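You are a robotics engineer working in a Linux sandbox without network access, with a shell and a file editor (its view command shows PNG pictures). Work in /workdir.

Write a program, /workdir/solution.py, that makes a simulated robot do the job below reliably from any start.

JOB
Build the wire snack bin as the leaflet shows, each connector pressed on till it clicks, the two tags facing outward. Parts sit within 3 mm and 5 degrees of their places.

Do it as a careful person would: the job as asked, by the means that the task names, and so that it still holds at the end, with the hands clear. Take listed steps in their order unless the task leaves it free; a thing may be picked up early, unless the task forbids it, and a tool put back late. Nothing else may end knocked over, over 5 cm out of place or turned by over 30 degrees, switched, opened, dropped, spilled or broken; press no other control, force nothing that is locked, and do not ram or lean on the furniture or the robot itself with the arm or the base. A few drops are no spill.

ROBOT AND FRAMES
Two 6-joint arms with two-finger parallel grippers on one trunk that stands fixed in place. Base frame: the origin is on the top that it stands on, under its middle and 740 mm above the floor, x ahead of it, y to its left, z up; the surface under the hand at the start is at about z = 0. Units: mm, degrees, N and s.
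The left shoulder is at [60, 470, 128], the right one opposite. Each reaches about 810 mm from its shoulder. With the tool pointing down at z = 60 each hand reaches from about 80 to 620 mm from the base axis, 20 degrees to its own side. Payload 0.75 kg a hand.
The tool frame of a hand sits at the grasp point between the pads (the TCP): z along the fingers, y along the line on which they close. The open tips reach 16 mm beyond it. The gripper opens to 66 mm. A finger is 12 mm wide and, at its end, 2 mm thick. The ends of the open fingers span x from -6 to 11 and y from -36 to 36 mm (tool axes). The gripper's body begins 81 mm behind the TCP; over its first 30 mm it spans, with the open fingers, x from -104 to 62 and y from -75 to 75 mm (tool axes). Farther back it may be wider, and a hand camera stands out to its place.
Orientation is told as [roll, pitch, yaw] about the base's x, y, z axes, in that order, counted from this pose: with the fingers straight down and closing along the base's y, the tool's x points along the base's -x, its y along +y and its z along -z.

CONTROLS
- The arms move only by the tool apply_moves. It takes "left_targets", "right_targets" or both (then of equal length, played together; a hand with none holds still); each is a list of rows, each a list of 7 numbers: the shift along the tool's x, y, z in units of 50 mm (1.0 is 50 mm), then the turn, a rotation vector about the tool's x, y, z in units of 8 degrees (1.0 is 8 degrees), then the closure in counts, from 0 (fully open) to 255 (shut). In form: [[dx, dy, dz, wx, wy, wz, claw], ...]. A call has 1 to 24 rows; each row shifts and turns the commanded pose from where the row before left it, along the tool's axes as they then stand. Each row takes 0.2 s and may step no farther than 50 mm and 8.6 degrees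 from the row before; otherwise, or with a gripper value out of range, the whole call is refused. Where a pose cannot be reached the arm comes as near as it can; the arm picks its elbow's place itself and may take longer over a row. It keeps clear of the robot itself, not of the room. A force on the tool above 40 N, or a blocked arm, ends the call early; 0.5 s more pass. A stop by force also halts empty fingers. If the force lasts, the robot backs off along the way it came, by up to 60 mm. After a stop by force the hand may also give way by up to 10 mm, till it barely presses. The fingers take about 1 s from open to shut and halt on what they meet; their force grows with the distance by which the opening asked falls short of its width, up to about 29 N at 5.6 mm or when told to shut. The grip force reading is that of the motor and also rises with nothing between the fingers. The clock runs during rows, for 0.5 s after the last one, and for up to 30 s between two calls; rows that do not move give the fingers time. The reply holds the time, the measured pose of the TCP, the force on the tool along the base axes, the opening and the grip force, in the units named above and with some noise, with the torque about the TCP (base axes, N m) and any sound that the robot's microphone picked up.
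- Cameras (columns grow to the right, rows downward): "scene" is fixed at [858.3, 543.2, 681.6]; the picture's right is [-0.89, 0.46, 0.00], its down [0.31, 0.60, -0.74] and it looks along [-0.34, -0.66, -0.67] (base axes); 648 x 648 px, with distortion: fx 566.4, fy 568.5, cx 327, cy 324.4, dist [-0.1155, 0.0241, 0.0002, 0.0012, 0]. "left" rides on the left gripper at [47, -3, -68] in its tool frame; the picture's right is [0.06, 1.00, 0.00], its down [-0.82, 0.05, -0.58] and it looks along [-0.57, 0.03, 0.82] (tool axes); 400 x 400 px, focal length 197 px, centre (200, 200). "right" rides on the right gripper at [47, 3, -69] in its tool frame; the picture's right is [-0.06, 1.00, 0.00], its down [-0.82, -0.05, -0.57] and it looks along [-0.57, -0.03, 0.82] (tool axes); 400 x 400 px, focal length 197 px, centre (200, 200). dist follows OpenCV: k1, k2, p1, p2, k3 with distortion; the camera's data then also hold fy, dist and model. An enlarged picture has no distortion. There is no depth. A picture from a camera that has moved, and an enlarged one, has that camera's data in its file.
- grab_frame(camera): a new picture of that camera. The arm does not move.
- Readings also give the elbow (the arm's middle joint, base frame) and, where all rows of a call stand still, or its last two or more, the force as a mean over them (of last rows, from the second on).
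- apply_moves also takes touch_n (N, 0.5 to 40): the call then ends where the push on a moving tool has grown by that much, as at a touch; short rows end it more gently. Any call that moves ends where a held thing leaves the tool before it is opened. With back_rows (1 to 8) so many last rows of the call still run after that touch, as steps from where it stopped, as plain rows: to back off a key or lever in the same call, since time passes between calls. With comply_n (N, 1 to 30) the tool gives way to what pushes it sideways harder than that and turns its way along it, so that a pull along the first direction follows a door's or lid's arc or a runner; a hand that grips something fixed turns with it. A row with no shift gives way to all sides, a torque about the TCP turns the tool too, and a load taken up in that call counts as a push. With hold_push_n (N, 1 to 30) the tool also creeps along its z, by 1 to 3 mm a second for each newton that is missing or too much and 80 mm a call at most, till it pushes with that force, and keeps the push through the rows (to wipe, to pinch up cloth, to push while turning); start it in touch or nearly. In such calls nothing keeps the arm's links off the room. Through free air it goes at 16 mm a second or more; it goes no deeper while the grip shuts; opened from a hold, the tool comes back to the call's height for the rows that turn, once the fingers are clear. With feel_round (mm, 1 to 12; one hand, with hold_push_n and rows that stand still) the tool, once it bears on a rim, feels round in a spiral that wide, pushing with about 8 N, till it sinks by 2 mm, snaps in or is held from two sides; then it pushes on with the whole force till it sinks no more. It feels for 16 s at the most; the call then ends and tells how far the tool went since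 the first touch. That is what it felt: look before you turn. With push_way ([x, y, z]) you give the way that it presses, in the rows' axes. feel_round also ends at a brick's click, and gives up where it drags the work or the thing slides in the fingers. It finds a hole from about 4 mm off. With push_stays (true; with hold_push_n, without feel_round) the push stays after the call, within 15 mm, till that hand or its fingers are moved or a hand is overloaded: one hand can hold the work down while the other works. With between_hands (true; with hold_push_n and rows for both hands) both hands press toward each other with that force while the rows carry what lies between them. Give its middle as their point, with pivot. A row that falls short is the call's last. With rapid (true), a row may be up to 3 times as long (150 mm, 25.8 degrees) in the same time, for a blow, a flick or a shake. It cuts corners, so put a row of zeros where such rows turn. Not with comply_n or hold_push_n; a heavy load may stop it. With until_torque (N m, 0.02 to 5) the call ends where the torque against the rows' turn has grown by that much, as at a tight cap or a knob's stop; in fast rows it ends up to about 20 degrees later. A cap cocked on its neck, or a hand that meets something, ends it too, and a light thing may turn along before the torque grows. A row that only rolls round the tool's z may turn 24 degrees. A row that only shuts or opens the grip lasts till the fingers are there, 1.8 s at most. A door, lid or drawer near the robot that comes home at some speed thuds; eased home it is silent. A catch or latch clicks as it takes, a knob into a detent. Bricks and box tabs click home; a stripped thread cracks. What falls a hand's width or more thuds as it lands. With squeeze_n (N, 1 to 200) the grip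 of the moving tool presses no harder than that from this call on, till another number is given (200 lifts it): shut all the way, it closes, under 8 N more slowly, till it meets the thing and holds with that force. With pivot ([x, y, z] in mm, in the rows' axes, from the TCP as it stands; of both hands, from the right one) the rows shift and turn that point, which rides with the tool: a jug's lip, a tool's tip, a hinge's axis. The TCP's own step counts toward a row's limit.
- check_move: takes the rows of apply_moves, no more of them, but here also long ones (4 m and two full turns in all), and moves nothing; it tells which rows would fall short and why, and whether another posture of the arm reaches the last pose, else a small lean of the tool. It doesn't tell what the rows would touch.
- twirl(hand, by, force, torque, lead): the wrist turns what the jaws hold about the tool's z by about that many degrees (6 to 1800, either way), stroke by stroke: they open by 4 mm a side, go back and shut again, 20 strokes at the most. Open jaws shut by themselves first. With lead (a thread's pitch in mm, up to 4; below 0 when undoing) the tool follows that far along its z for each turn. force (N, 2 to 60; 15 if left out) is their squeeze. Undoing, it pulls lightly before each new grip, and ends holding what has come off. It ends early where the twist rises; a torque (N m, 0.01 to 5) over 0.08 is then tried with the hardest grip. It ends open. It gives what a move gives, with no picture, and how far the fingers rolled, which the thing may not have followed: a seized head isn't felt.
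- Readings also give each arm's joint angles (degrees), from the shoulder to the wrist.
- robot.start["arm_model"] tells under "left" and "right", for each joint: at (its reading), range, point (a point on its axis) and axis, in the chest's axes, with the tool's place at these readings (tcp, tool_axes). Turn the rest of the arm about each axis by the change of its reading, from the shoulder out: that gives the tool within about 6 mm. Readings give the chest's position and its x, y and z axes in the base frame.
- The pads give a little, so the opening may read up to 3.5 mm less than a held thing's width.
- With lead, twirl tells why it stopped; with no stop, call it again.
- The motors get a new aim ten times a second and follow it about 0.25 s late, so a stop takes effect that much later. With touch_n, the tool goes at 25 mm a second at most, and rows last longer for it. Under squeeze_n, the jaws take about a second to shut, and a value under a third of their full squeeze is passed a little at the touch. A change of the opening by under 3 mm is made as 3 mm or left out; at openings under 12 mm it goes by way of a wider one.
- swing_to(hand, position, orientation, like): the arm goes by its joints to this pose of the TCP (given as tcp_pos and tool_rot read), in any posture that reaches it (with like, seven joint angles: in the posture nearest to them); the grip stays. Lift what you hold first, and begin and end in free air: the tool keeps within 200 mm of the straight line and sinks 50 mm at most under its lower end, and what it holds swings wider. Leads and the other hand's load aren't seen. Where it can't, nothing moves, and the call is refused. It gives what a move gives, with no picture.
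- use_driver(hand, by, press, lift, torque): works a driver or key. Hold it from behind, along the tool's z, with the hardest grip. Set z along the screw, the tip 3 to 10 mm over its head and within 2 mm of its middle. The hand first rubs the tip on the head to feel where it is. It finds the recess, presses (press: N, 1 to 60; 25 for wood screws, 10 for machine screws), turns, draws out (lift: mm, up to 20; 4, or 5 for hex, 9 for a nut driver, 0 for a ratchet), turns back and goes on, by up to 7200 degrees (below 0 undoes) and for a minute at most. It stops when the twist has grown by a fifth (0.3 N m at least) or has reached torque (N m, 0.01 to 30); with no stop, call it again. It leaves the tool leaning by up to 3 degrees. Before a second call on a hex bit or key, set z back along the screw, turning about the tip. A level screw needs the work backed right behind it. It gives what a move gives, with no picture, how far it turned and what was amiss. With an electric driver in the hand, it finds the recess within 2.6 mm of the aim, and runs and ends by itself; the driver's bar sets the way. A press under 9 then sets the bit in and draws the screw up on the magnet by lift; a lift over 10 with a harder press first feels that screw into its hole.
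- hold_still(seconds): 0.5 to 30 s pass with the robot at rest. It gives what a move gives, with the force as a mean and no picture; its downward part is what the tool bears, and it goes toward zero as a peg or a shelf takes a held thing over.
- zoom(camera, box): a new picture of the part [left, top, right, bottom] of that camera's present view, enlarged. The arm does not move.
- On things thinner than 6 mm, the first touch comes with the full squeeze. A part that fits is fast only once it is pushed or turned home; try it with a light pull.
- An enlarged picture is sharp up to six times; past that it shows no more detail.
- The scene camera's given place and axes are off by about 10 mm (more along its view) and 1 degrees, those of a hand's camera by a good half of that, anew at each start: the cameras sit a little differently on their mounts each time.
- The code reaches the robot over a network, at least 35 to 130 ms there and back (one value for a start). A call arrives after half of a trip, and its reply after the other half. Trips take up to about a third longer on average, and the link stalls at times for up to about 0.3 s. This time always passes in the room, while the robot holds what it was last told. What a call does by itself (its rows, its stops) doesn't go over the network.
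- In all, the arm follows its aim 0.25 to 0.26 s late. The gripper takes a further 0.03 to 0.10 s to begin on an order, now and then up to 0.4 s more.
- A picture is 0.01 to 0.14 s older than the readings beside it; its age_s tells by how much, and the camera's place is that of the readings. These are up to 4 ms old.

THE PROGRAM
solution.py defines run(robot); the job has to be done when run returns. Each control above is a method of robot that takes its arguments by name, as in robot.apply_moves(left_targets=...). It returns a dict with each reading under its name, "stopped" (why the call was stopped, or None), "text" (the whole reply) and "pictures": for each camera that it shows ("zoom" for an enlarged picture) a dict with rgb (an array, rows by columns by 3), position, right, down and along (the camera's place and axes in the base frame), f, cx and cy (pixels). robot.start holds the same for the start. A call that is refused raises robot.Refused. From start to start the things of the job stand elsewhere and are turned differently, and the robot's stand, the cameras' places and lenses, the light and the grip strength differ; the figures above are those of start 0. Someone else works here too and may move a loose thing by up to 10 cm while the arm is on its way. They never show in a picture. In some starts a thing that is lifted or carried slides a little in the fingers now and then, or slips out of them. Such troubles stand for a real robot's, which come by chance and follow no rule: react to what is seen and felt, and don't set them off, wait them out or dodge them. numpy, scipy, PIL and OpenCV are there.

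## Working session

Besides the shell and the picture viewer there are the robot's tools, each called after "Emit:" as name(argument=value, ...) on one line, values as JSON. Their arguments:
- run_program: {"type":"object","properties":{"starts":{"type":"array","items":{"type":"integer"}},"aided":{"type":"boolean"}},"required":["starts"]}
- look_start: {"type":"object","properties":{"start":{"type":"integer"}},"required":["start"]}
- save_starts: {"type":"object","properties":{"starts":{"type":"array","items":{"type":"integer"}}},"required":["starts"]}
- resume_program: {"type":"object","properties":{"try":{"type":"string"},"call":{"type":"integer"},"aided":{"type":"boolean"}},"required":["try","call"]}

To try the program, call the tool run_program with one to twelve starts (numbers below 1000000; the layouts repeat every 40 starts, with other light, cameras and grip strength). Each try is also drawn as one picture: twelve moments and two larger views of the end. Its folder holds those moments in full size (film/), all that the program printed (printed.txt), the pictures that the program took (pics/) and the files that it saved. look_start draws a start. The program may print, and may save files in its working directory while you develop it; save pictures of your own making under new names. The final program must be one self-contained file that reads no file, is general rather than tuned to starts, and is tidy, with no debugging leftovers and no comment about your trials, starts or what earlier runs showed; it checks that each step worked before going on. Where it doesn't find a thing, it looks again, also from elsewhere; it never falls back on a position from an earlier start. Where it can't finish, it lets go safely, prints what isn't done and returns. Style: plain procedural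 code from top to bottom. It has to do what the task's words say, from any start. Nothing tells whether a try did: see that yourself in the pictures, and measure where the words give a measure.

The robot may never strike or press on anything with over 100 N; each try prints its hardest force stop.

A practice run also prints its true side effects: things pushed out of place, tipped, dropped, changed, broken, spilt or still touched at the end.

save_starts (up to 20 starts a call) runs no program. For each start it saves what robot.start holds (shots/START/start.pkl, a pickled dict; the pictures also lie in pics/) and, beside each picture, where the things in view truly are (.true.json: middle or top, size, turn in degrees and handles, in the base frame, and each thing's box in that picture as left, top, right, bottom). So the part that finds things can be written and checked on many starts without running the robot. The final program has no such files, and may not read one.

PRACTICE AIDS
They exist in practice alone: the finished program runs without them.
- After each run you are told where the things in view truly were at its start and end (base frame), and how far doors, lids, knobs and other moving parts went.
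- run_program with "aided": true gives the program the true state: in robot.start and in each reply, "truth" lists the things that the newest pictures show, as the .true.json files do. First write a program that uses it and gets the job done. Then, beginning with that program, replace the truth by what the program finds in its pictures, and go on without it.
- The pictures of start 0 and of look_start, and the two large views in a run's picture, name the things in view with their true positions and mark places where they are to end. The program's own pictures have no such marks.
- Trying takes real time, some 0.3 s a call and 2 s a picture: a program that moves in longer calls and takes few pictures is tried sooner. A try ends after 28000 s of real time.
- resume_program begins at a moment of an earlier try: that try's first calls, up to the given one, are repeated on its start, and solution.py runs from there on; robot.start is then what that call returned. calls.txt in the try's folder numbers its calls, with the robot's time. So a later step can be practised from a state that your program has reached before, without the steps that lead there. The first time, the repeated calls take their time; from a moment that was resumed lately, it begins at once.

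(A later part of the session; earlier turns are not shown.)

```bash
cd /workdir && for s in 0 8 9; do echo == $s; grep -v -e '^\[[0-9|]*\] search' -e travel -e 'connector?' runs/016_start$s/log.txt | cut -c1-260 | tail -32; done; cat tmp/p1a.txt tmp/p1b.txt
```

```text
== 0
[10|26|8] CHECKPOINT surveyed
[12|31|8] calibration left [0.7] [518.6, -84.9, -0.0, 0.0, 0.1, 68.4]
[15|37|8] calibration left [0.6, 0.8] [521.8, -90.3, -0.0, 0.0, 0.1, 68.4]
[17|40|8] calibration left [0.8, 1.2, 0.8] [522.6, -90.5, -0.0, 0.0, 0.1, 68.4]
[20|47|9] calibration left [1.0, 2.1, 1.5, 1.9] [522.4, -90.0, -0.0, 0.0, 0.1, 68.4]
[22|51|9] calibration left [1.4, 2.0, 1.7, 1.8, 0.9] [522.2, -89.9, -0.0, 0.0, 0.1, 68.4]
[25|58|9] calibration left [1.3, 2.3, 1.8, 2.2, 1.2, 1.7] [521.8, -89.1, -0.0, 0.0, 0.1, 68.4]
[27|62|9] calibration left [1.7, 2.7, 1.7, 2.0, 1.7, 2.1, 2.7] [521.9, -89.0, -0.0, 0.0, 0.1, 68.4]
[29|66|10] calibration left [2.5, 2.6, 2.7, 2.8, 2.3, 1.1, 2.8, 3.8] [521.6, -88.6, -0.0, 0.0, 0.1, 68.4]
[31|70|10] calibration left [2.7, 2.8, 2.8, 2.7, 2.2, 1.0, 2.9, 3.7, 1.4] [521.5, -88.5, -0.0, 0.0, 0.1, 68.4]
[35|78|11] calibration right [2.6, 2.8, 2.8, 2.6, 2.2, 1.1, 2.9, 3.7, 1.4, 0.7] [525.7, -85.1, -0.0, 0.0, 0.1, 68.8]
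[38|85|11] calibration right [2.7, 2.8, 2.8, 2.6, 2.2, 1.0, 2.9, 3.7, 1.4, 1.1, 0.4] [524.5, -86.0, -0.0, 0.0, 0.1, 68.7]
[41|92|12] calibration right [2.7, 2.8, 2.8, 2.7, 2.2, 1.0, 2.9, 3.7, 1.4, 0.5, 0.6, 1.0] [526.5, -84.4, -0.0, 0.0, 0.1, 68.9]
[44|98|12] calibration right [2.7, 2.8, 2.7, 2.7, 2.2, 0.9, 2.8, 3.7, 1.5, 0.6, 0.9, 1.2, 0.8] [526.2, -84.5, -0.0, 0.0, 0.1, 68.9]
[47|105|12] calibration right [2.7, 2.8, 2.7, 2.7, 2.2, 0.9, 2.8, 3.7, 1.5, 0.8, 1.0, 1.2, 0.8, 0.5] [526.4, -84.4, -0.0, 0.0, 0.1, 68.9]
[49|108|13] calibration right [2.7, 2.8, 2.7, 2.7, 2.2, 0.9, 2.8, 3.7, 1.5, 1.3, 1.4, 1.2, 1.8, 1.2, 1.7] [526.5, -84.3, -0.0, 0.0, 0.1, 68.9]
[52|115|13] calibration right [2.7, 2.8, 2.7, 2.7, 2.2, 1.0, 2.8, 3.7, 1.5, 1.0, 1.5, 1.2, 2.4, 1.5, 1.7, 1.6] [526.7, -84.1, -0.0, 0.0, 0.1, 68.9]
[54|119|13] calibration right [2.7, 2.8, 2.7, 2.7, 2.2, 0.9, 2.8, 3.7, 1.5, 1.1, 1.6, 1.3, 2.3, 1.5, 1.8, 1.5, 0.9] [526.8, -84.0, -0.0, 0.0, 0.1, 68.9]
[56|123|14] calibration right [2.7, 2.8, 2.7, 2.7, 2.2, 0.9, 2.8, 3.7, 1.5, 1.1, 1.6, 1.5, 2.8, 1.7, 2.1, 1.4, 1.5, 3.0] [526.9, -84.0, -0.0, 0.0, 0.1, 68.9]
[57|125|14] calibrated [4.1, 27.4, 0.2, -0.1, 0.5, -0.7, -1.6, 0.2, 1.8, 6.0, 0.7, 2.1, -0.3, -0.0, -0.1, 0.1, -0.1, 0.0, 1.7, -3.4, 3.4, 6.7, -3.7, -4.6, 0.1, -0.0, 0.0]
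[59|132|17] tag? sweet [[1.03, [425.2, 258.3, 30.5, 1.4, -0.3, 90.2]], [0.79, [414.8, 250.0, 15.0, 90.0, 0.0, 24.2]], [0.74, [414.5, 250.7, 15.0, 90.0, 0.1, 108.0]]]
[60|133|18] tag? salty [[0.91, [449.5, 129.4, 15.0, -91.1, 1.3, 73.5]], [0.8, [447.8, 126.1, 17.0, 97.2, -1.4, 160.5]], [0.79, [446.5, 130.0, 15.0, 91.1, -1.0, -112.1]]]
[60|133|18] floor None ['off', [7.9, 6.0, -10.0], 'yaw', 68.92, -112.0, 'tilt', 0.09, 0]
[60|133|18] connector None ['off', [5.9, 6.8, 0.0], 'yaw', -32.98, 148.0, 'tilt', 1.21, 0]
[60|133|18] connector None ['off', [5.7, 7.0, -0.5], 'yaw', -29.67, 58.0, 'tilt', 0.82, 0]
[60|133|18] connector None ['off', [5.7, 7.3, -0.5], 'yaw', 2.64, -177.0, 'tilt', 0.13, 0]
[60|133|18] connector None ['off', [3.6, 6.3, 0.0], 'yaw', -45.5, -132.0, 'tilt', 1.08, 0]
[60|133|18] connector None ['off', [5.3, 8.1, 0.5], 'yaw', -37.11, -129.0, 'tilt', 1.47, 0]
[60|133|18] connector None ['off', [4.8, 7.3, -1.5], 'yaw', 113.46, -68.0, 'tilt', 22.26, 20]
[60|133|18] tag sweet ['off', [0.2, 3.3, -5.5], 'yaw', 90.19, 90.0, 'tilt', 1.47, 0]
[60|133|18] tag salty ['off', [5.5, 6.4, 1.0], 'yaw', 73.53, 73.0, 'tilt', 91.13, 90]
[60|133|18] CHECKPOINT calibrated
== 8
[10|26|7] CHECKPOINT surveyed
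[12|30|7] calibration left [0.3] [562.1, 90.9, 0.1, -0.0, 0.0, 89.6]
[15|36|8] calibration left [0.9, 1.0] [562.3, 90.2, 0.1, -0.0, 0.0, 89.4]
[18|43|8] calibration left [1.2, 1.2, 1.3] [563.6, 89.1, 0.1, -0.0, 0.0, 89.4]
[21|49|8] calibration left [1.3, 1.3, 1.5, 0.7] [562.9, 89.9, 0.1, -0.0, 0.0, 89.4]
[24|56|8] calibration left [1.5, 1.3, 1.6, 1.5, 1.2] [563.2, 89.7, 0.1, -0.0, 0.0, 89.4]
[26|59|9] calibration left [1.9, 1.2, 1.8, 1.6, 1.1, 1.8] [563.0, 89.7, 0.1, -0.0, 0.0, 89.4]
[29|66|9] calibration left [1.9, 1.2, 1.9, 1.9, 1.1, 1.6, 1.0] [563.0, 89.6, 0.1, -0.0, 0.0, 89.4]
[32|72|9] calibration left [2.5, 1.1, 1.7, 1.6, 0.8, 1.9, 1.5, 2.0] [563.4, 89.8, 0.1, -0.0, 0.0, 89.4]
[35|78|10] calibration left [2.6, 1.0, 1.8, 1.8, 0.8, 1.9, 1.4, 1.9, 1.7] [563.4, 89.6, 0.1, -0.0, 0.0, 89.4]
[38|86|10] calibration right [2.6, 1.1, 1.8, 1.8, 0.8, 1.9, 1.3, 1.9, 1.7, 1.2] [569.6, 98.0, 0.1, -0.0, 0.0, 90.3]
[41|92|11] calibration right [2.6, 1.0, 1.8, 1.8, 0.8, 1.9, 1.4, 1.9, 1.7, 1.9, 1.2] [567.4, 95.0, 0.1, -0.0, 0.0, 90.0]
[44|99|11] calibration right [2.6, 1.0, 1.8, 1.8, 0.8, 1.9, 1.4, 1.9, 1.7, 1.1, 0.9, 0.6] [568.5, 96.5, 0.1, -0.0, 0.0, 90.1]
[47|105|12] calibration right [2.6, 1.0, 1.8, 1.8, 0.8, 1.9, 1.4, 1.9, 1.7, 0.8, 1.0, 1.0, 1.0] [568.7, 96.8, 0.1, -0.0, 0.0, 90.2]
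[50|111|12] calibration right [2.6, 1.1, 1.8, 1.8, 0.8, 1.9, 1.3, 1.9, 1.7, 1.4, 0.8, 0.9, 1.1, 1.7] [568.4, 96.3, 0.1, -0.0, 0.0, 90.1]
[53|117|12] calibration right [2.6, 1.1, 1.8, 1.9, 0.8, 1.9, 1.3, 2.0, 1.6, 1.3, 1.1, 1.6, 1.2, 1.7, 1.5] [568.2, 96.0, 0.1, -0.0, 0.0, 90.1]
[56|124|13] calibration right [2.6, 1.1, 1.8, 1.9, 0.8, 1.9, 1.3, 2.0, 1.6, 1.3, 1.1, 1.5, 1.0, 1.8, 2.0, 1.7] [568.3, 96.1, 0.1, -0.0, 0.0, 90.1]
[58|128|13] calibration right [2.6, 1.1, 1.8, 1.9, 0.8, 1.9, 1.3, 2.0, 1.6, 1.3, 0.9, 2.0, 1.1, 1.8, 1.9, 1.8, 1.8] [568.3, 96.1, 0.1, -0.0, 0.0, 90.1]
[60|131|13] calibration right [2.6, 1.1, 1.8, 1.9, 0.8, 1.9, 1.3, 2.0, 1.6, 1.3, 0.9, 2.1, 1.1, 1.6, 2.0, 1.8, 1.8, 1.2] [568.3, 96.1, 0.1, -0.0, 0.0, 90.1]
[61|134|13] calibrated [-2.9, 4.1, 1.1, -0.8, -0.1, 0.5, 0.6, 1.9, 0.7, -1.9, 3.2, 3.7, 0.1, 0.1, 0.1, 0.9, 0.3, -0.6, -0.8, -0.1, 2.5, -0.8, -4.4, -14.7, 0.6, -0.4, -0.2]
[63|141|17] tag? sweet [[1.08, [509.5, 469.9, 12.0, -111.3, 0.1, -25.7]], [0.93, [510.0, 471.9, 10.5, 74.5, -0.8, -26.6]], [0.89, [508.2, 470.7, 7.0, -88.3, -0.6, -33.0]]]
[64|142|17] tag? salty [[1.02, [436.8, 479.0, 7.5, -88.6, 2.0, -54.8]], [0.94, [438.5, 478.5, 14.0, 84.3, -6.2, -143.3]], [0.93, [438.3, 479.0, 14.5, 98.2, 8.1, 35.5]]]
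[64|142|17] floor None ['off', [-3.7, 5.1, -9.9], 'yaw', 90.14, 90.0, 'tilt', 0.05, 0]
[64|142|17] connector None ['off', [-7.3, 6.5, 0.5], 'yaw', -33.01, 112.0, 'tilt', 2.07, 0]
[64|142|17] connector None ['off', [-8.4, 5.6, 0.5], 'yaw', -37.0, -148.0, 'tilt', 1.46, 0]
[64|142|17] connector None ['off', [-6.6, 6.3, 0.5], 'yaw', -21.0, -158.0, 'tilt', 2.53, 0]
[64|142|17] connector None ['off', [-6.4, 4.5, 2.5], 'yaw', 30.96, 111.0, 'tilt', 9.61, 0]
[64|142|17] connector None ['off', [-7.0, 4.5, 0.0], 'yaw', 1.0, -6.0, 'tilt', 0.88, 0]
[64|142|17] connector None ['off', [-6.7, 6.4, 0.5], 'yaw', -39.0, 176.0, 'tilt', 2.15, 0]
[64|142|17] tag sweet ['off', [-8.5, 5.9, 0.0], 'yaw', -25.67, -27.0, 'tilt', 111.28, 109]
[64|142|17] tag salty ['off', [-9.2, 4.0, 1.5], 'yaw', -54.82, -55.0, 'tilt', 88.6, 91]
[64|142|17] CHECKPOINT calibrated
== 9
[10|27|7] CHECKPOINT surveyed
[12|31|8] calibration left [0.7] [471.2, 6.1, -0.0, 0.1, 0.1, 6.7]
[14|35|8] calibration left [0.6, 0.6] [466.9, 6.8, -0.0, 0.1, 0.1, 6.7]
[17|41|8] calibration left [0.6, 0.4, 0.3] [466.6, 6.4, -0.0, 0.1, 0.1, 6.7]
[19|44|8] calibration left [0.7, 0.4, 0.4, 1.1] [466.9, 6.2, -0.0, 0.1, 0.1, 6.7]
[21|48|9] calibration left [1.0, 0.7, 0.6, 1.2, 1.0] [467.4, 6.5, -0.0, 0.1, 0.1, 6.6]
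[24|55|9] calibration left [1.1, 0.9, 1.0, 1.2, 1.0, 1.1] [467.4, 6.6, -0.0, 0.1, 0.1, 6.6]
[26|58|9] calibration left [1.3, 0.7, 1.2, 1.1, 1.5, 1.2, 1.5] [467.7, 6.6, -0.0, 0.1, 0.1, 6.6]
[29|65|9] calibration left [1.2, 1.2, 1.2, 1.3, 1.7, 1.1, 1.4, 2.1] [467.7, 6.8, -0.0, 0.1, 0.1, 6.6]
[31|70|10] calibration left [1.4, 1.4, 1.1, 1.1, 1.7, 1.1, 1.5, 2.2, 1.6] [467.6, 6.7, -0.0, 0.1, 0.1, 6.6]
[37|83|11] calibration right [1.4, 1.4, 1.1, 1.2, 1.8, 1.1, 1.6, 2.2, 1.5, 1.6] [470.2, 8.9, -0.0, 0.1, 0.1, 7.0]
[40|92|11] calibration right [1.4, 1.4, 1.1, 1.2, 1.8, 1.1, 1.5, 2.2, 1.5, 1.3, 0.7] [469.2, 7.9, -0.0, 0.1, 0.1, 6.8]
[43|97|11] calibration right [1.4, 1.5, 1.1, 1.1, 1.7, 1.1, 1.5, 2.2, 1.6, 0.9, 1.6, 0.7] [473.6, 12.0, -0.0, 0.1, 0.1, 7.4]
[46|103|12] calibration right [1.4, 1.4, 1.1, 1.2, 1.7, 1.1, 1.5, 2.2, 1.6, 1.0, 1.6, 0.7, 1.0] [474.0, 12.3, -0.0, 0.1, 0.1, 7.4]
[48|106|12] calibration right [1.4, 1.4, 1.1, 1.2, 1.8, 1.1, 1.5, 2.2, 1.5, 1.2, 2.3, 1.1, 2.1, 0.7] [473.3, 11.7, -0.0, 0.1, 0.1, 7.4]
[51|114|13] calibration right [1.4, 1.4, 1.1, 1.2, 1.8, 1.0, 1.6, 2.2, 1.5, 1.0, 2.5, 1.5, 2.0, 1.0, 1.7] [473.1, 11.4, -0.0, 0.1, 0.1, 7.4]
[54|120|13] calibration right [1.4, 1.4, 1.1, 1.2, 1.8, 1.0, 1.6, 2.2, 1.5, 0.8, 2.6, 1.3, 2.0, 1.1, 1.6, 1.2] [473.2, 11.5, -0.0, 0.1, 0.1, 7.4]
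[57|126|13] calibration right [1.3, 1.4, 1.0, 1.2, 1.9, 1.0, 1.6, 2.2, 1.5, 0.9, 3.0, 1.3, 2.3, 1.1, 1.8, 1.3, 2.3] [473.3, 11.5, -0.0, 0.1, 0.1, 7.4]
[59|130|14] calibration right [1.3, 1.4, 1.0, 1.2, 1.9, 1.0, 1.7, 2.2, 1.5, 1.0, 2.7, 1.4, 2.2, 1.3, 2.0, 1.4, 2.4, 2.4] [473.4, 11.6, -0.0, 0.1, 0.1, 7.4]
[61|134|14] calibrated [11.9, 1.4, 0.5, -0.9, -0.2, 0.2, 1.9, -0.4, -1.9, 2.1, -5.6, -0.3, -0.0, 0.1, 0.1, 1.0, 0.6, -0.4, -2.7, -0.9, 0.4, -1.4, -3.8, 13.8, 0.2, -0.2, -0.1]
[63|141|17] tag? sweet [[1.04, [371.7, 356.3, 30.0, -0.1, -0.0, 90.6]], [0.79, [371.6, 356.3, 30.0, -0.4, 0.2, -89.7]], [0.66, [364.9, 361.7, 14.5, 90.0, 0.0, -120.0]]]
[64|142|17] tag? salty [[0.95, [417.3, 211.2, 17.0, 81.5, -12.8, -168.6]], [0.9, [415.5, 211.6, 16.0, 98.8, -7.7, 98.9]], [0.89, [413.4, 211.3, 15.0, 95.0, 4.6, 10.0]]]
[64|142|17] floor None ['off', [2.4, 0.6, -10.0], 'yaw', 7.42, -173.0, 'tilt', 0.08, 0]
[64|142|17] connector None ['off', [-1.0, 0.2, 0.5], 'yaw', -1.99, -93.0, 'tilt', 2.01, 0]
[64|142|17] connector None ['off', [-0.5, 0.1, 0.5], 'yaw', -43.12, 46.0, 'tilt', 2.08, 0]
[64|142|17] connector None ['off', [-1.3, 0.6, 0.5], 'yaw', -19.36, 179.0, 'tilt', 0.96, 0]
[64|142|17] connector None ['off', [0.1, 0.4, 0.0], 'yaw', -32.93, -100.0, 'tilt', 1.24, 0]
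[64|142|17] connector None ['off', [-1.4, 1.3, -0.5], 'yaw', 115.26, 117.0, 'tilt', 21.53, 22]
[64|142|17] connector None ['off', [-0.5, 1.7, 1.5], 'yaw', 61.58, 112.0, 'tilt', 20.94, 23]
[64|142|17] tag sweet ['off', [-3.3, 1.3, -6.0], 'yaw', 90.57, 90.0, 'tilt', 0.07, 0]
[64|142|17] tag salty ['off', [2.3, -0.8, 5.0], 'yaw', -168.61, -172.0, 'tilt', 81.72, 107]
[64|142|17] CHECKPOINT calibrated
<string>:14: UserWarning: Gimbal lock detected. Setting third angle to zero since it is not possible to uniquely determine all angles.
<string>:15: UserWarning: Gimbal lock detected. Setting third angle to zero since it is not possible to uniquely determine all angles.
0 [ 519.  -90. -112.] r2.9 r2.1 r3.0 rH3.9 r1.9 r2.1 r1.9 | l3.4 l5.4 l4.2 lP5.1 l6.0 lP11.5 press 2.3 | l5.5 lH5.3 8s
0 [519. -90.  68.] r2.3 r2.2 r3.2 r1.9 rH3.9 r2.1 r3.9 | lP3.9 lP4.0 lP4.2 l2.5 l5.6 l8.0 press 2.3 | lH5.6 lH6.9 5s
1 [ 506.   -3. -172.] r2.4 r2.1 rH3.9 rH5.2 r2.0 rH4.3 rH3.7 | l5.4 !99.0 l1.8 l3.5 l1.8 l2.2 press 1.7 | l4.6 l4.3 4s
1 [506.  -3.   8.] rH4.0 rH4.7 r2.3 r2.0 !99.0 r2.0 r3.0 | l4.2 l2.0 lP5.0 l2.1 !99.0 l2.7 press 1.7 | lH5.6 lH6.2 5s
2 [492.  25. 148.] rH4.3 rH3.8 r2.5 r2.9 r2.5 rH3.8 rH3.5 | l7.7 lP4.8 l2.4 l3.3 l1.7 l1.7 press 2.3 | lH8.5 lH8.9 9s
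2 [492.  25. -32.] rH3.8 rH4.3 r2.5 r2.5 r2.7 rH3.6 rH5.1 | l2.0 l1.8 l2.6 l2.4 lP5.6 lP10.3 press 2.3 | lH6.6 lH6.4 12s
3 [518. 102.  -9.] !99.0 rH6.0 r3.4 r2.6 !99.0 rH3.8 !99.0 | l1.7 l1.7 l2.5 l1.8 !99.0 l3.1 press 3.4 | l2.2 lH11.7 6s
3 [518. 102. 171.] !99.0 rH6.0 rH4.5 !99.0 r2.6 rH3.8 rH3.6 | l3.2 !99.0 l1.8 l3.6 l1.9 l2.1 press 3.4 | l2.1 lH8.7 4s
4 [440. 185.  -2.] l2.5 l2.5 l2.7 r2.6 l2.7 l3.1 rH3.6 | l1.6 l1.7 l1.8 l1.7 l1.9 l1.8 press 0.4 | l2.0 l2.2 1s
4 [440. 185. 178.] l2.8 l3.6 l2.7 l2.5 l2.9 rH3.6 rH3.6 | l1.9 l2.2 l1.7 l1.8 l1.7 l1.8 press 0.4 | l1.9 l1.9 1s
5 [518.  65. -93.] rH5.4 r4.3 rH4.0 rH3.7 r2.4 rH3.7 r2.3 | l1.8 l3.0 l1.8 l2.4 l2.7 lP5.9 press 0.7 | l2.1 l5.4 3s
5 [518.  65.  87.] r3.9 rH4.0 rH4.0 r2.5 rH3.6 !99.0 rH5.6 | lP5.1 lP4.6 l2.5 l1.7 l2.0 l1.8 press 0.7 | lH7.6 lH9.1 7s
6 [415. -16. 100.] r2.1 r2.1 r2.1 r1.8 rH3.7 r2.4 rH3.6 | !99.0 !99.0 l2.4 l2.1 l1.8 l2.8 press 0.5 | l3.9 l2.2 4s
6 [415. -16. -80.] r2.3 r2.4 r2.1 rH3.7 r1.8 r2.2 r1.8 | l1.7 l1.7 l2.1 l2.4 !99.0 !99.0 press 0.5 | l2.2 l2.6 4s
7 [ 478.   51. -162.] r2.5 r2.1 rH3.8 rH3.9 r2.1 rH3.7 r3.1 | l3.0 l3.6 l1.7 l2.5 l1.7 l2.8 press 1.6 | l2.3 l4.2 1s
7 [478.  51.  18.] r3.0 rH3.9 rH3.8 r2.1 rH4.1 r2.1 r4.1 | l3.9 l1.7 l2.6 l1.8 l3.5 l1.9 press 1.6 | lH5.5 lH6.7 1s
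8 [572.  91.  90.] rH6.7 rH5.1 rH4.2 r4.4 rH3.7 !99.0 !99.0 | lP5.9 l3.4 l3.6 l2.2 l2.4 l2.0 press 1.8 | !99.0 !99.0 2s
8 [572.  91. -90.] rH8.3 !99.0 rH4.2 rH3.8 r2.5 rH3.7 r4.2 | l1.8 l2.6 l2.2 l3.8 l3.5 lP6.4 press 1.8 | l4.5 l4.1 1s
9 [ 471.   11. -173.] r2.8 r2.1 r2.6 rH4.0 r2.0 !99.0 r3.0 | l2.6 !99.0 l1.8 !99.0 l1.9 l2.8 press 1.1 | l3.8 lH5.9 5s
9 [471.  11.   7.] r3.5 !99.0 r2.6 r2.0 rH7.8 r2.0 r2.8 | l3.4 l1.9 !99.0 l1.8 !99.0 l2.1 press 1.1 | lH5.5 lH5.1 4s
<string>:14: UserWarning: Gimbal lock detected. Setting third angle to zero since it is not possible to uniquely determine all angles.
<string>:15: UserWarning: Gimbal lock detected. Setting third angle to zero since it is not possible to uniquely determine all angles.
10 [537.  94.  22.] rH4.3 rH4.0 rH3.8 r3.3 rH5.5 r2.4 !99.0 | l2.2 l1.8 l2.6 l1.8 l4.8 l2.9 press 2.0 | l3.4 !99.0 2s
10 [ 537.   94. -158.] !99.0 r2.4 rH3.8 rH3.9 rH3.6 rH3.9 rH3.7 | l2.2 lP7.0 l1.8 l2.6 l1.9 l3.6 press 2.0 | l2.9 l2.0 3s
11 [469.  41. -17.] rH4.8 rH4.0 r2.4 r2.0 r2.3 r2.7 r4.6 | l1.8 l1.7 l2.2 l1.8 lP4.5 l2.9 press 1.1 | l2.2 lH8.9 4s
11 [469.  41. 163.] r3.5 r2.9 r2.4 r5.3 r2.0 rH3.7 rH3.6 | l4.2 lP4.8 l1.8 l2.1 l1.8 l1.8 press 1.1 | l2.3 l3.6 2s
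12 [513. 114. -39.] rH3.7 rH4.0 !99.0 rH3.7 r2.7 rH3.5 l3.6 | l1.7 l1.9 l2.3 l2.2 l6.1 l5.9 press 1.4 | l1.9 lH9.0 6s
12 [513. 114. 141.] rH4.0 rH3.7 !99.0 r6.5 rH3.7 rH3.9 rH3.5 | l5.9 l6.3 l2.3 l2.2 l1.7 l1.8 press 1.4 | l2.5 lH8.6 5s
13 [493.  71. -23.] rH3.7 rH3.8 r2.9 r2.4 r2.4 rH3.6 rH4.2 | l1.7 l1.7 l2.1 l2.0 lP5.2 l3.9 press 1.1 | lH8.0 lH5.9 9s
13 [493.  71. 157.] rH4.1 rH3.7 r3.0 r7.4 r2.4 rH3.7 l3.5 | l4.0 lP5.7 l2.1 l2.1 l1.7 l2.7 press 1.1 | lH8.1 l1.9 9s
14 [ 531. -108.  -46.] rH6.4 !99.0 r2.0 r2.0 r2.0 r2.3 r2.2 | lP6.5 l3.0 lP6.4 lP7.8 lP4.3 lP10.2 press 1.0 | lH6.6 !99.0 17s
14 [ 531. -108.  134.] r3.5 r2.6 r2.0 r2.0 r2.0 !99.0 !99.0 | lP10.3 lP5.5 lP9.7 lP4.5 l4.8 lP6.9 press 1.0 | lH13.6 !99.0 18s
15 [ 448.  116. -167.] r3.4 r2.5 rH3.8 rH3.9 r2.4 l3.2 l3.0 | l1.8 l2.6 l1.7 l1.9 l1.8 l1.9 press 0.7 | l2.1 l1.9 1s
15 [448. 116.  13.] rH4.6 rH3.9 r3.0 r2.3 rH3.9 r2.4 l3.8 | l1.9 l1.8 l2.0 l1.7 l2.5 l1.8 press 0.7 | l2.1 l3.6 1s
16 [507.  86. 171.] rH7.0 rH5.3 rH4.0 !99.0 r2.4 l3.4 l2.9 | l3.3 l6.6 l1.8 l2.1 l1.7 l1.7 press 2.1 | l2.1 l1.9 1s
16 [507.  86.  -9.] rH6.7 rH5.2 r2.6 r2.4 !99.0 l3.3 rH5.2 | l1.7 l1.6 l2.0 l1.8 l5.4 l3.1 press 2.1 | l2.2 lH5.5 2s
17 [ 499.   43. -122.] r5.1 r2.2 rH4.1 rH3.7 r2.7 rH4.0 r2.0 | l1.8 lP5.8 l2.2 lP10.8 l2.6 lP7.9 press 1.1 | lH9.0 l3.8 14s
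17 [499.  43.  58.] r4.2 rH4.3 rH4.1 r2.7 rH3.6 r2.0 !99.0 | lP6.6 l4.0 lP10.4 l2.2 l4.0 l2.1 press 1.1 | lH5.7 !99.0 7s
18 [ 515.   -6. -113.] r2.6 r2.2 rH3.8 rH3.6 r2.0 r2.8 r1.9 | l1.8 l4.4 l2.1 l5.3 l2.5 lP3.9 press 1.1 | l2.5 l4.2 2s
18 [515.  -6.  67.] r2.1 r3.2 rH3.8 r2.0 rH3.6 r2.1 !99.0 | lP3.7 l2.6 lP4.9 l2.1 l3.6 l1.9 press 1.1 | lH5.6 !99.0 3s
19 [ 500.  -51. -178.] r2.8 r2.1 r2.5 !99.0 r2.0 rH6.1 r2.4 | lP5.9 lP6.4 l2.3 l5.3 l1.8 l2.8 press 1.9 | l6.3 l2.6 7s
19 [500. -51.   2.] r3.0 rH6.2 r2.5 r2.0 !99.0 r2.0 r2.2 | l4.4 l1.8 l5.3 l2.3 !99.0 l4.2 press 1.9 | lH5.5 lH5.5 5s
```

```bash
cd /workdir && cat exp/e7.py exp/e8.py | cut -c1-220 | head -90
```

```text
def run(robot):
    room = resume18(robot, {'right': 0}); L, R = room.arms['left'], room.arms['right']
    try:
        B = pose(about_z(-113.6), [513.9, -7.2, 0])
        G = tool([413, -270, 122.3], 87, 40)
        grip = inverse(G) @ pose(about_z(87), [413, -270, 123]); low = carry(grip, [0, 0, -114])
        W = carry(B, [-62.5, -62.5, 119]); H = pose(about_z(66.4), W) @ inverse(grip)
        goj(room, L, tool([400, 330, 260], -30, 0))
        goj(room, R, shift(x=60, y=-20, z=70) @ tool([413, -270, 190], 87, 40)); goj(room, R, shift(x=40, y=-100, z=60) @ H)
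        glide(room, R, shift(z=40) @ H); glide(room, R, shift(z=20) @ H); settle(room, R, shift(z=20) @ H, -EZ, low)
        down(room, R, H, low)
        relax(room, R); set_fingers(room, R, 22); glide(room, R, R.tool @ shift(z=-50)); glide(room, R, shift(z=40) @ R.tool); goj(room, R, tool([400, -300, 260], 30, 0))
        r = zoom_scene(room, W - [0, 0, 50], 170); log(truth(r, 'grid')[-2:], truth(r, 'floor'))
        C = pose(about_z(140), [505, 270, 19]); G = tool([505, 270, 20], 5, 30) @ shift(z=-10); L.opening = 52
        goj(room, L, shift(z=120) @ G); glide(room, L, shift(z=30) @ G); settle(room, L, shift(z=30) @ G, -EZ)
        log('ease', ease_to(room, L, G, -EZ, step=8), miss(L, G, np.zeros(3)))
        set_fingers(room, L, 0); log('grip', L.width, miss(L, G, np.zeros(3))); grip = inverse(L.tool) @ C
        room.robot.grab_frame(camera='left')
        glide(room, L, shift(z=170) @ G); room.robot.grab_frame(camera='left'); r = zoom_scene(room, carry(L.tool, grip[:3, 3]), 60); log(brief(L.tool @ grip), truth(r, 'connector', carry(L.tool, grip[:3, 3])))
        W = carry(B, [0, -62.5, 116]); H = pose(about_z(66.4), W) @ inverse(grip); low = grip[:3, 3]
        goj(room, L, shift(z=60) @ H); glide(room, L, shift(z=20) @ H); settle(room, L, shift(z=20) @ H, -EZ, low)
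        r = zoom_scene(room, W, 60); log(brief(L.tool @ grip), truth(r, 'connector', W))
        down(room, L, H, low, step=2)
        r = zoom_scene(room, W, 60); log(brief(L.tool @ grip), truth(r, 'connector', W))
        for f in (8, 12, 16, 20, 24, 28, 32):
            push(room, L, H, -f * EZ); log('push', f, miss(L, H, low), apart(L.tool, H)[1], L.force, room.clicks)
            if room.clicks: break
        r = zoom_scene(room, W, 60); log(brief(L.tool @ grip), truth(r, 'connector', W))
        relax(room, L); set_fingers(room, L, 50); glide(room, L, shift(z=50) @ L.tool)
        r = zoom_scene(room, W, 60); log(truth(r, 'connector', W))
    finally:
        save_log()

def run(robot):
    room = resume18(robot, {'left': 50, 'right': 22}); L, R = room.arms['left'], room.arms['right']
    try:
        B = pose(about_z(-113.6), [513.9, -7.6, 0])
        W = carry(B, [0, -62.5, 127]); tip = np.array([6., 0, 16])
        H = tool(W, -50, 30) @ shift(*-tip)
        set_fingers(room, L, 0); glide(room, L, shift(z=15) @ H); settle(room, L, shift(z=8) @ H, -EZ, tip)
        down(room, L, shift(z=-5) @ H, tip, step=2.5)
        zoom_scene(room, W, 60)
        for f in (8, 10, 12, 14, 16, 18, 20, 23, 26, 29, 32, 35):
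            push(room, L, H, -f * EZ); log('push', f, miss(L, H, tip), apart(L.tool, H)[1], L.force, room.clicks)
            if room.clicks: break
        r = zoom_scene(room, W, 60); log(truth(r, 'connector', W))
        relax(room, L); glide(room, L, shift(z=60) @ L.tool)
        r = zoom_scene(room, W, 60); log(truth(r, 'connector', W))
        # tag
        C = pose(about_z(90), [375, 264, 36]); G = tool([375, 264, 51], -90, 40) @ shift(z=-8); L.opening = 26
        goj(room, L, shift(z=150) @ G); glide(room, L, shift(z=30) @ G); settle(room, L, shift(z=25) @ G, -EZ)
        log('ease', ease_to(room, L, G, -EZ, step=8), miss(L, G, np.zeros(3)))
        set_fingers(room, L, 0); log('grip', L.width, miss(L, G, np.zeros(3))); grip = inverse(L.tool) @ C; low = grip[:3, 3]
        ease_to(room, L, shift(z=32) @ L.tool, EZ, step=8); glide(room, L, shift(z=170) @ G); room.robot.grab_frame(camera='left')
        r = zoom_scene(room, carry(L.tool, low), 50); log(brief(L.tool @ grip), truth(r, 'tag', carry(L.tool, low)))
        W = carry(B, [-62.5, -62.5, 121 + 11 - 21]); H = pose(about_z(66.4), W) @ inverse(grip)
        goj(room, L, shift(z=55, y=40) @ H); glide(room, L, shift(z=36) @ H); settle(room, L, shift(z=36) @ H, -EZ, low)
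        r = zoom_scene(room, W, 60); log(brief(L.tool @ grip), truth(r, 'tag', W + [0, 0, 30]))
        down(room, L, shift(z=-4) @ H, low, n=22, step=3)
        r = zoom_scene(room, W, 60); log(brief(L.tool @ grip), truth(r, 'tag', W))
        relax(room, L); set_fingers(room, L, 26); glide(room, L, L.tool @ shift(z=-60))
        r = zoom_scene(room, W, 60); log(truth(r, 'tag', W))
        goj(room, L, tool([400, 330, 260], -30, 0))
        # slide the floor by a bare foot
        foot = pose(p=[125, 62.5, 0]); F = B @ foot; G = tool(carry(F, [0, 0, 11]), 21.4, 25) @ shift(z=-10); R.opening = 52; log(brief(G))
        goj(room, R, shift(z=200) @ G); glide(room, R, shift(z=30) @ G); settle(room, R, shift(z=30) @ G, -EZ)
        log('ease', ease_to(room, R, G, -EZ, step=8), miss(R, G, np.zeros(3)))
        set_fingers(room, R, 0); log('grip', R.width); grip = inverse(R.tool) @ B
        B2 = pose(about_z(-75), [450, 40, 0])
        for k in range(1, 11):
            glide(room, R, blend(B, B2, k / 10) @ inverse(grip)); log('slide', brief(R.tool @ grip), R.force)
        relax(room, R); set_fingers(room, R, 52); glide(room, R, shift(z=60) @ R.tool)
        r = zoom_scene(room, B2[:3, 3], 200); log(truth(r, 'floor'))
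    finally:
        save_log()
```

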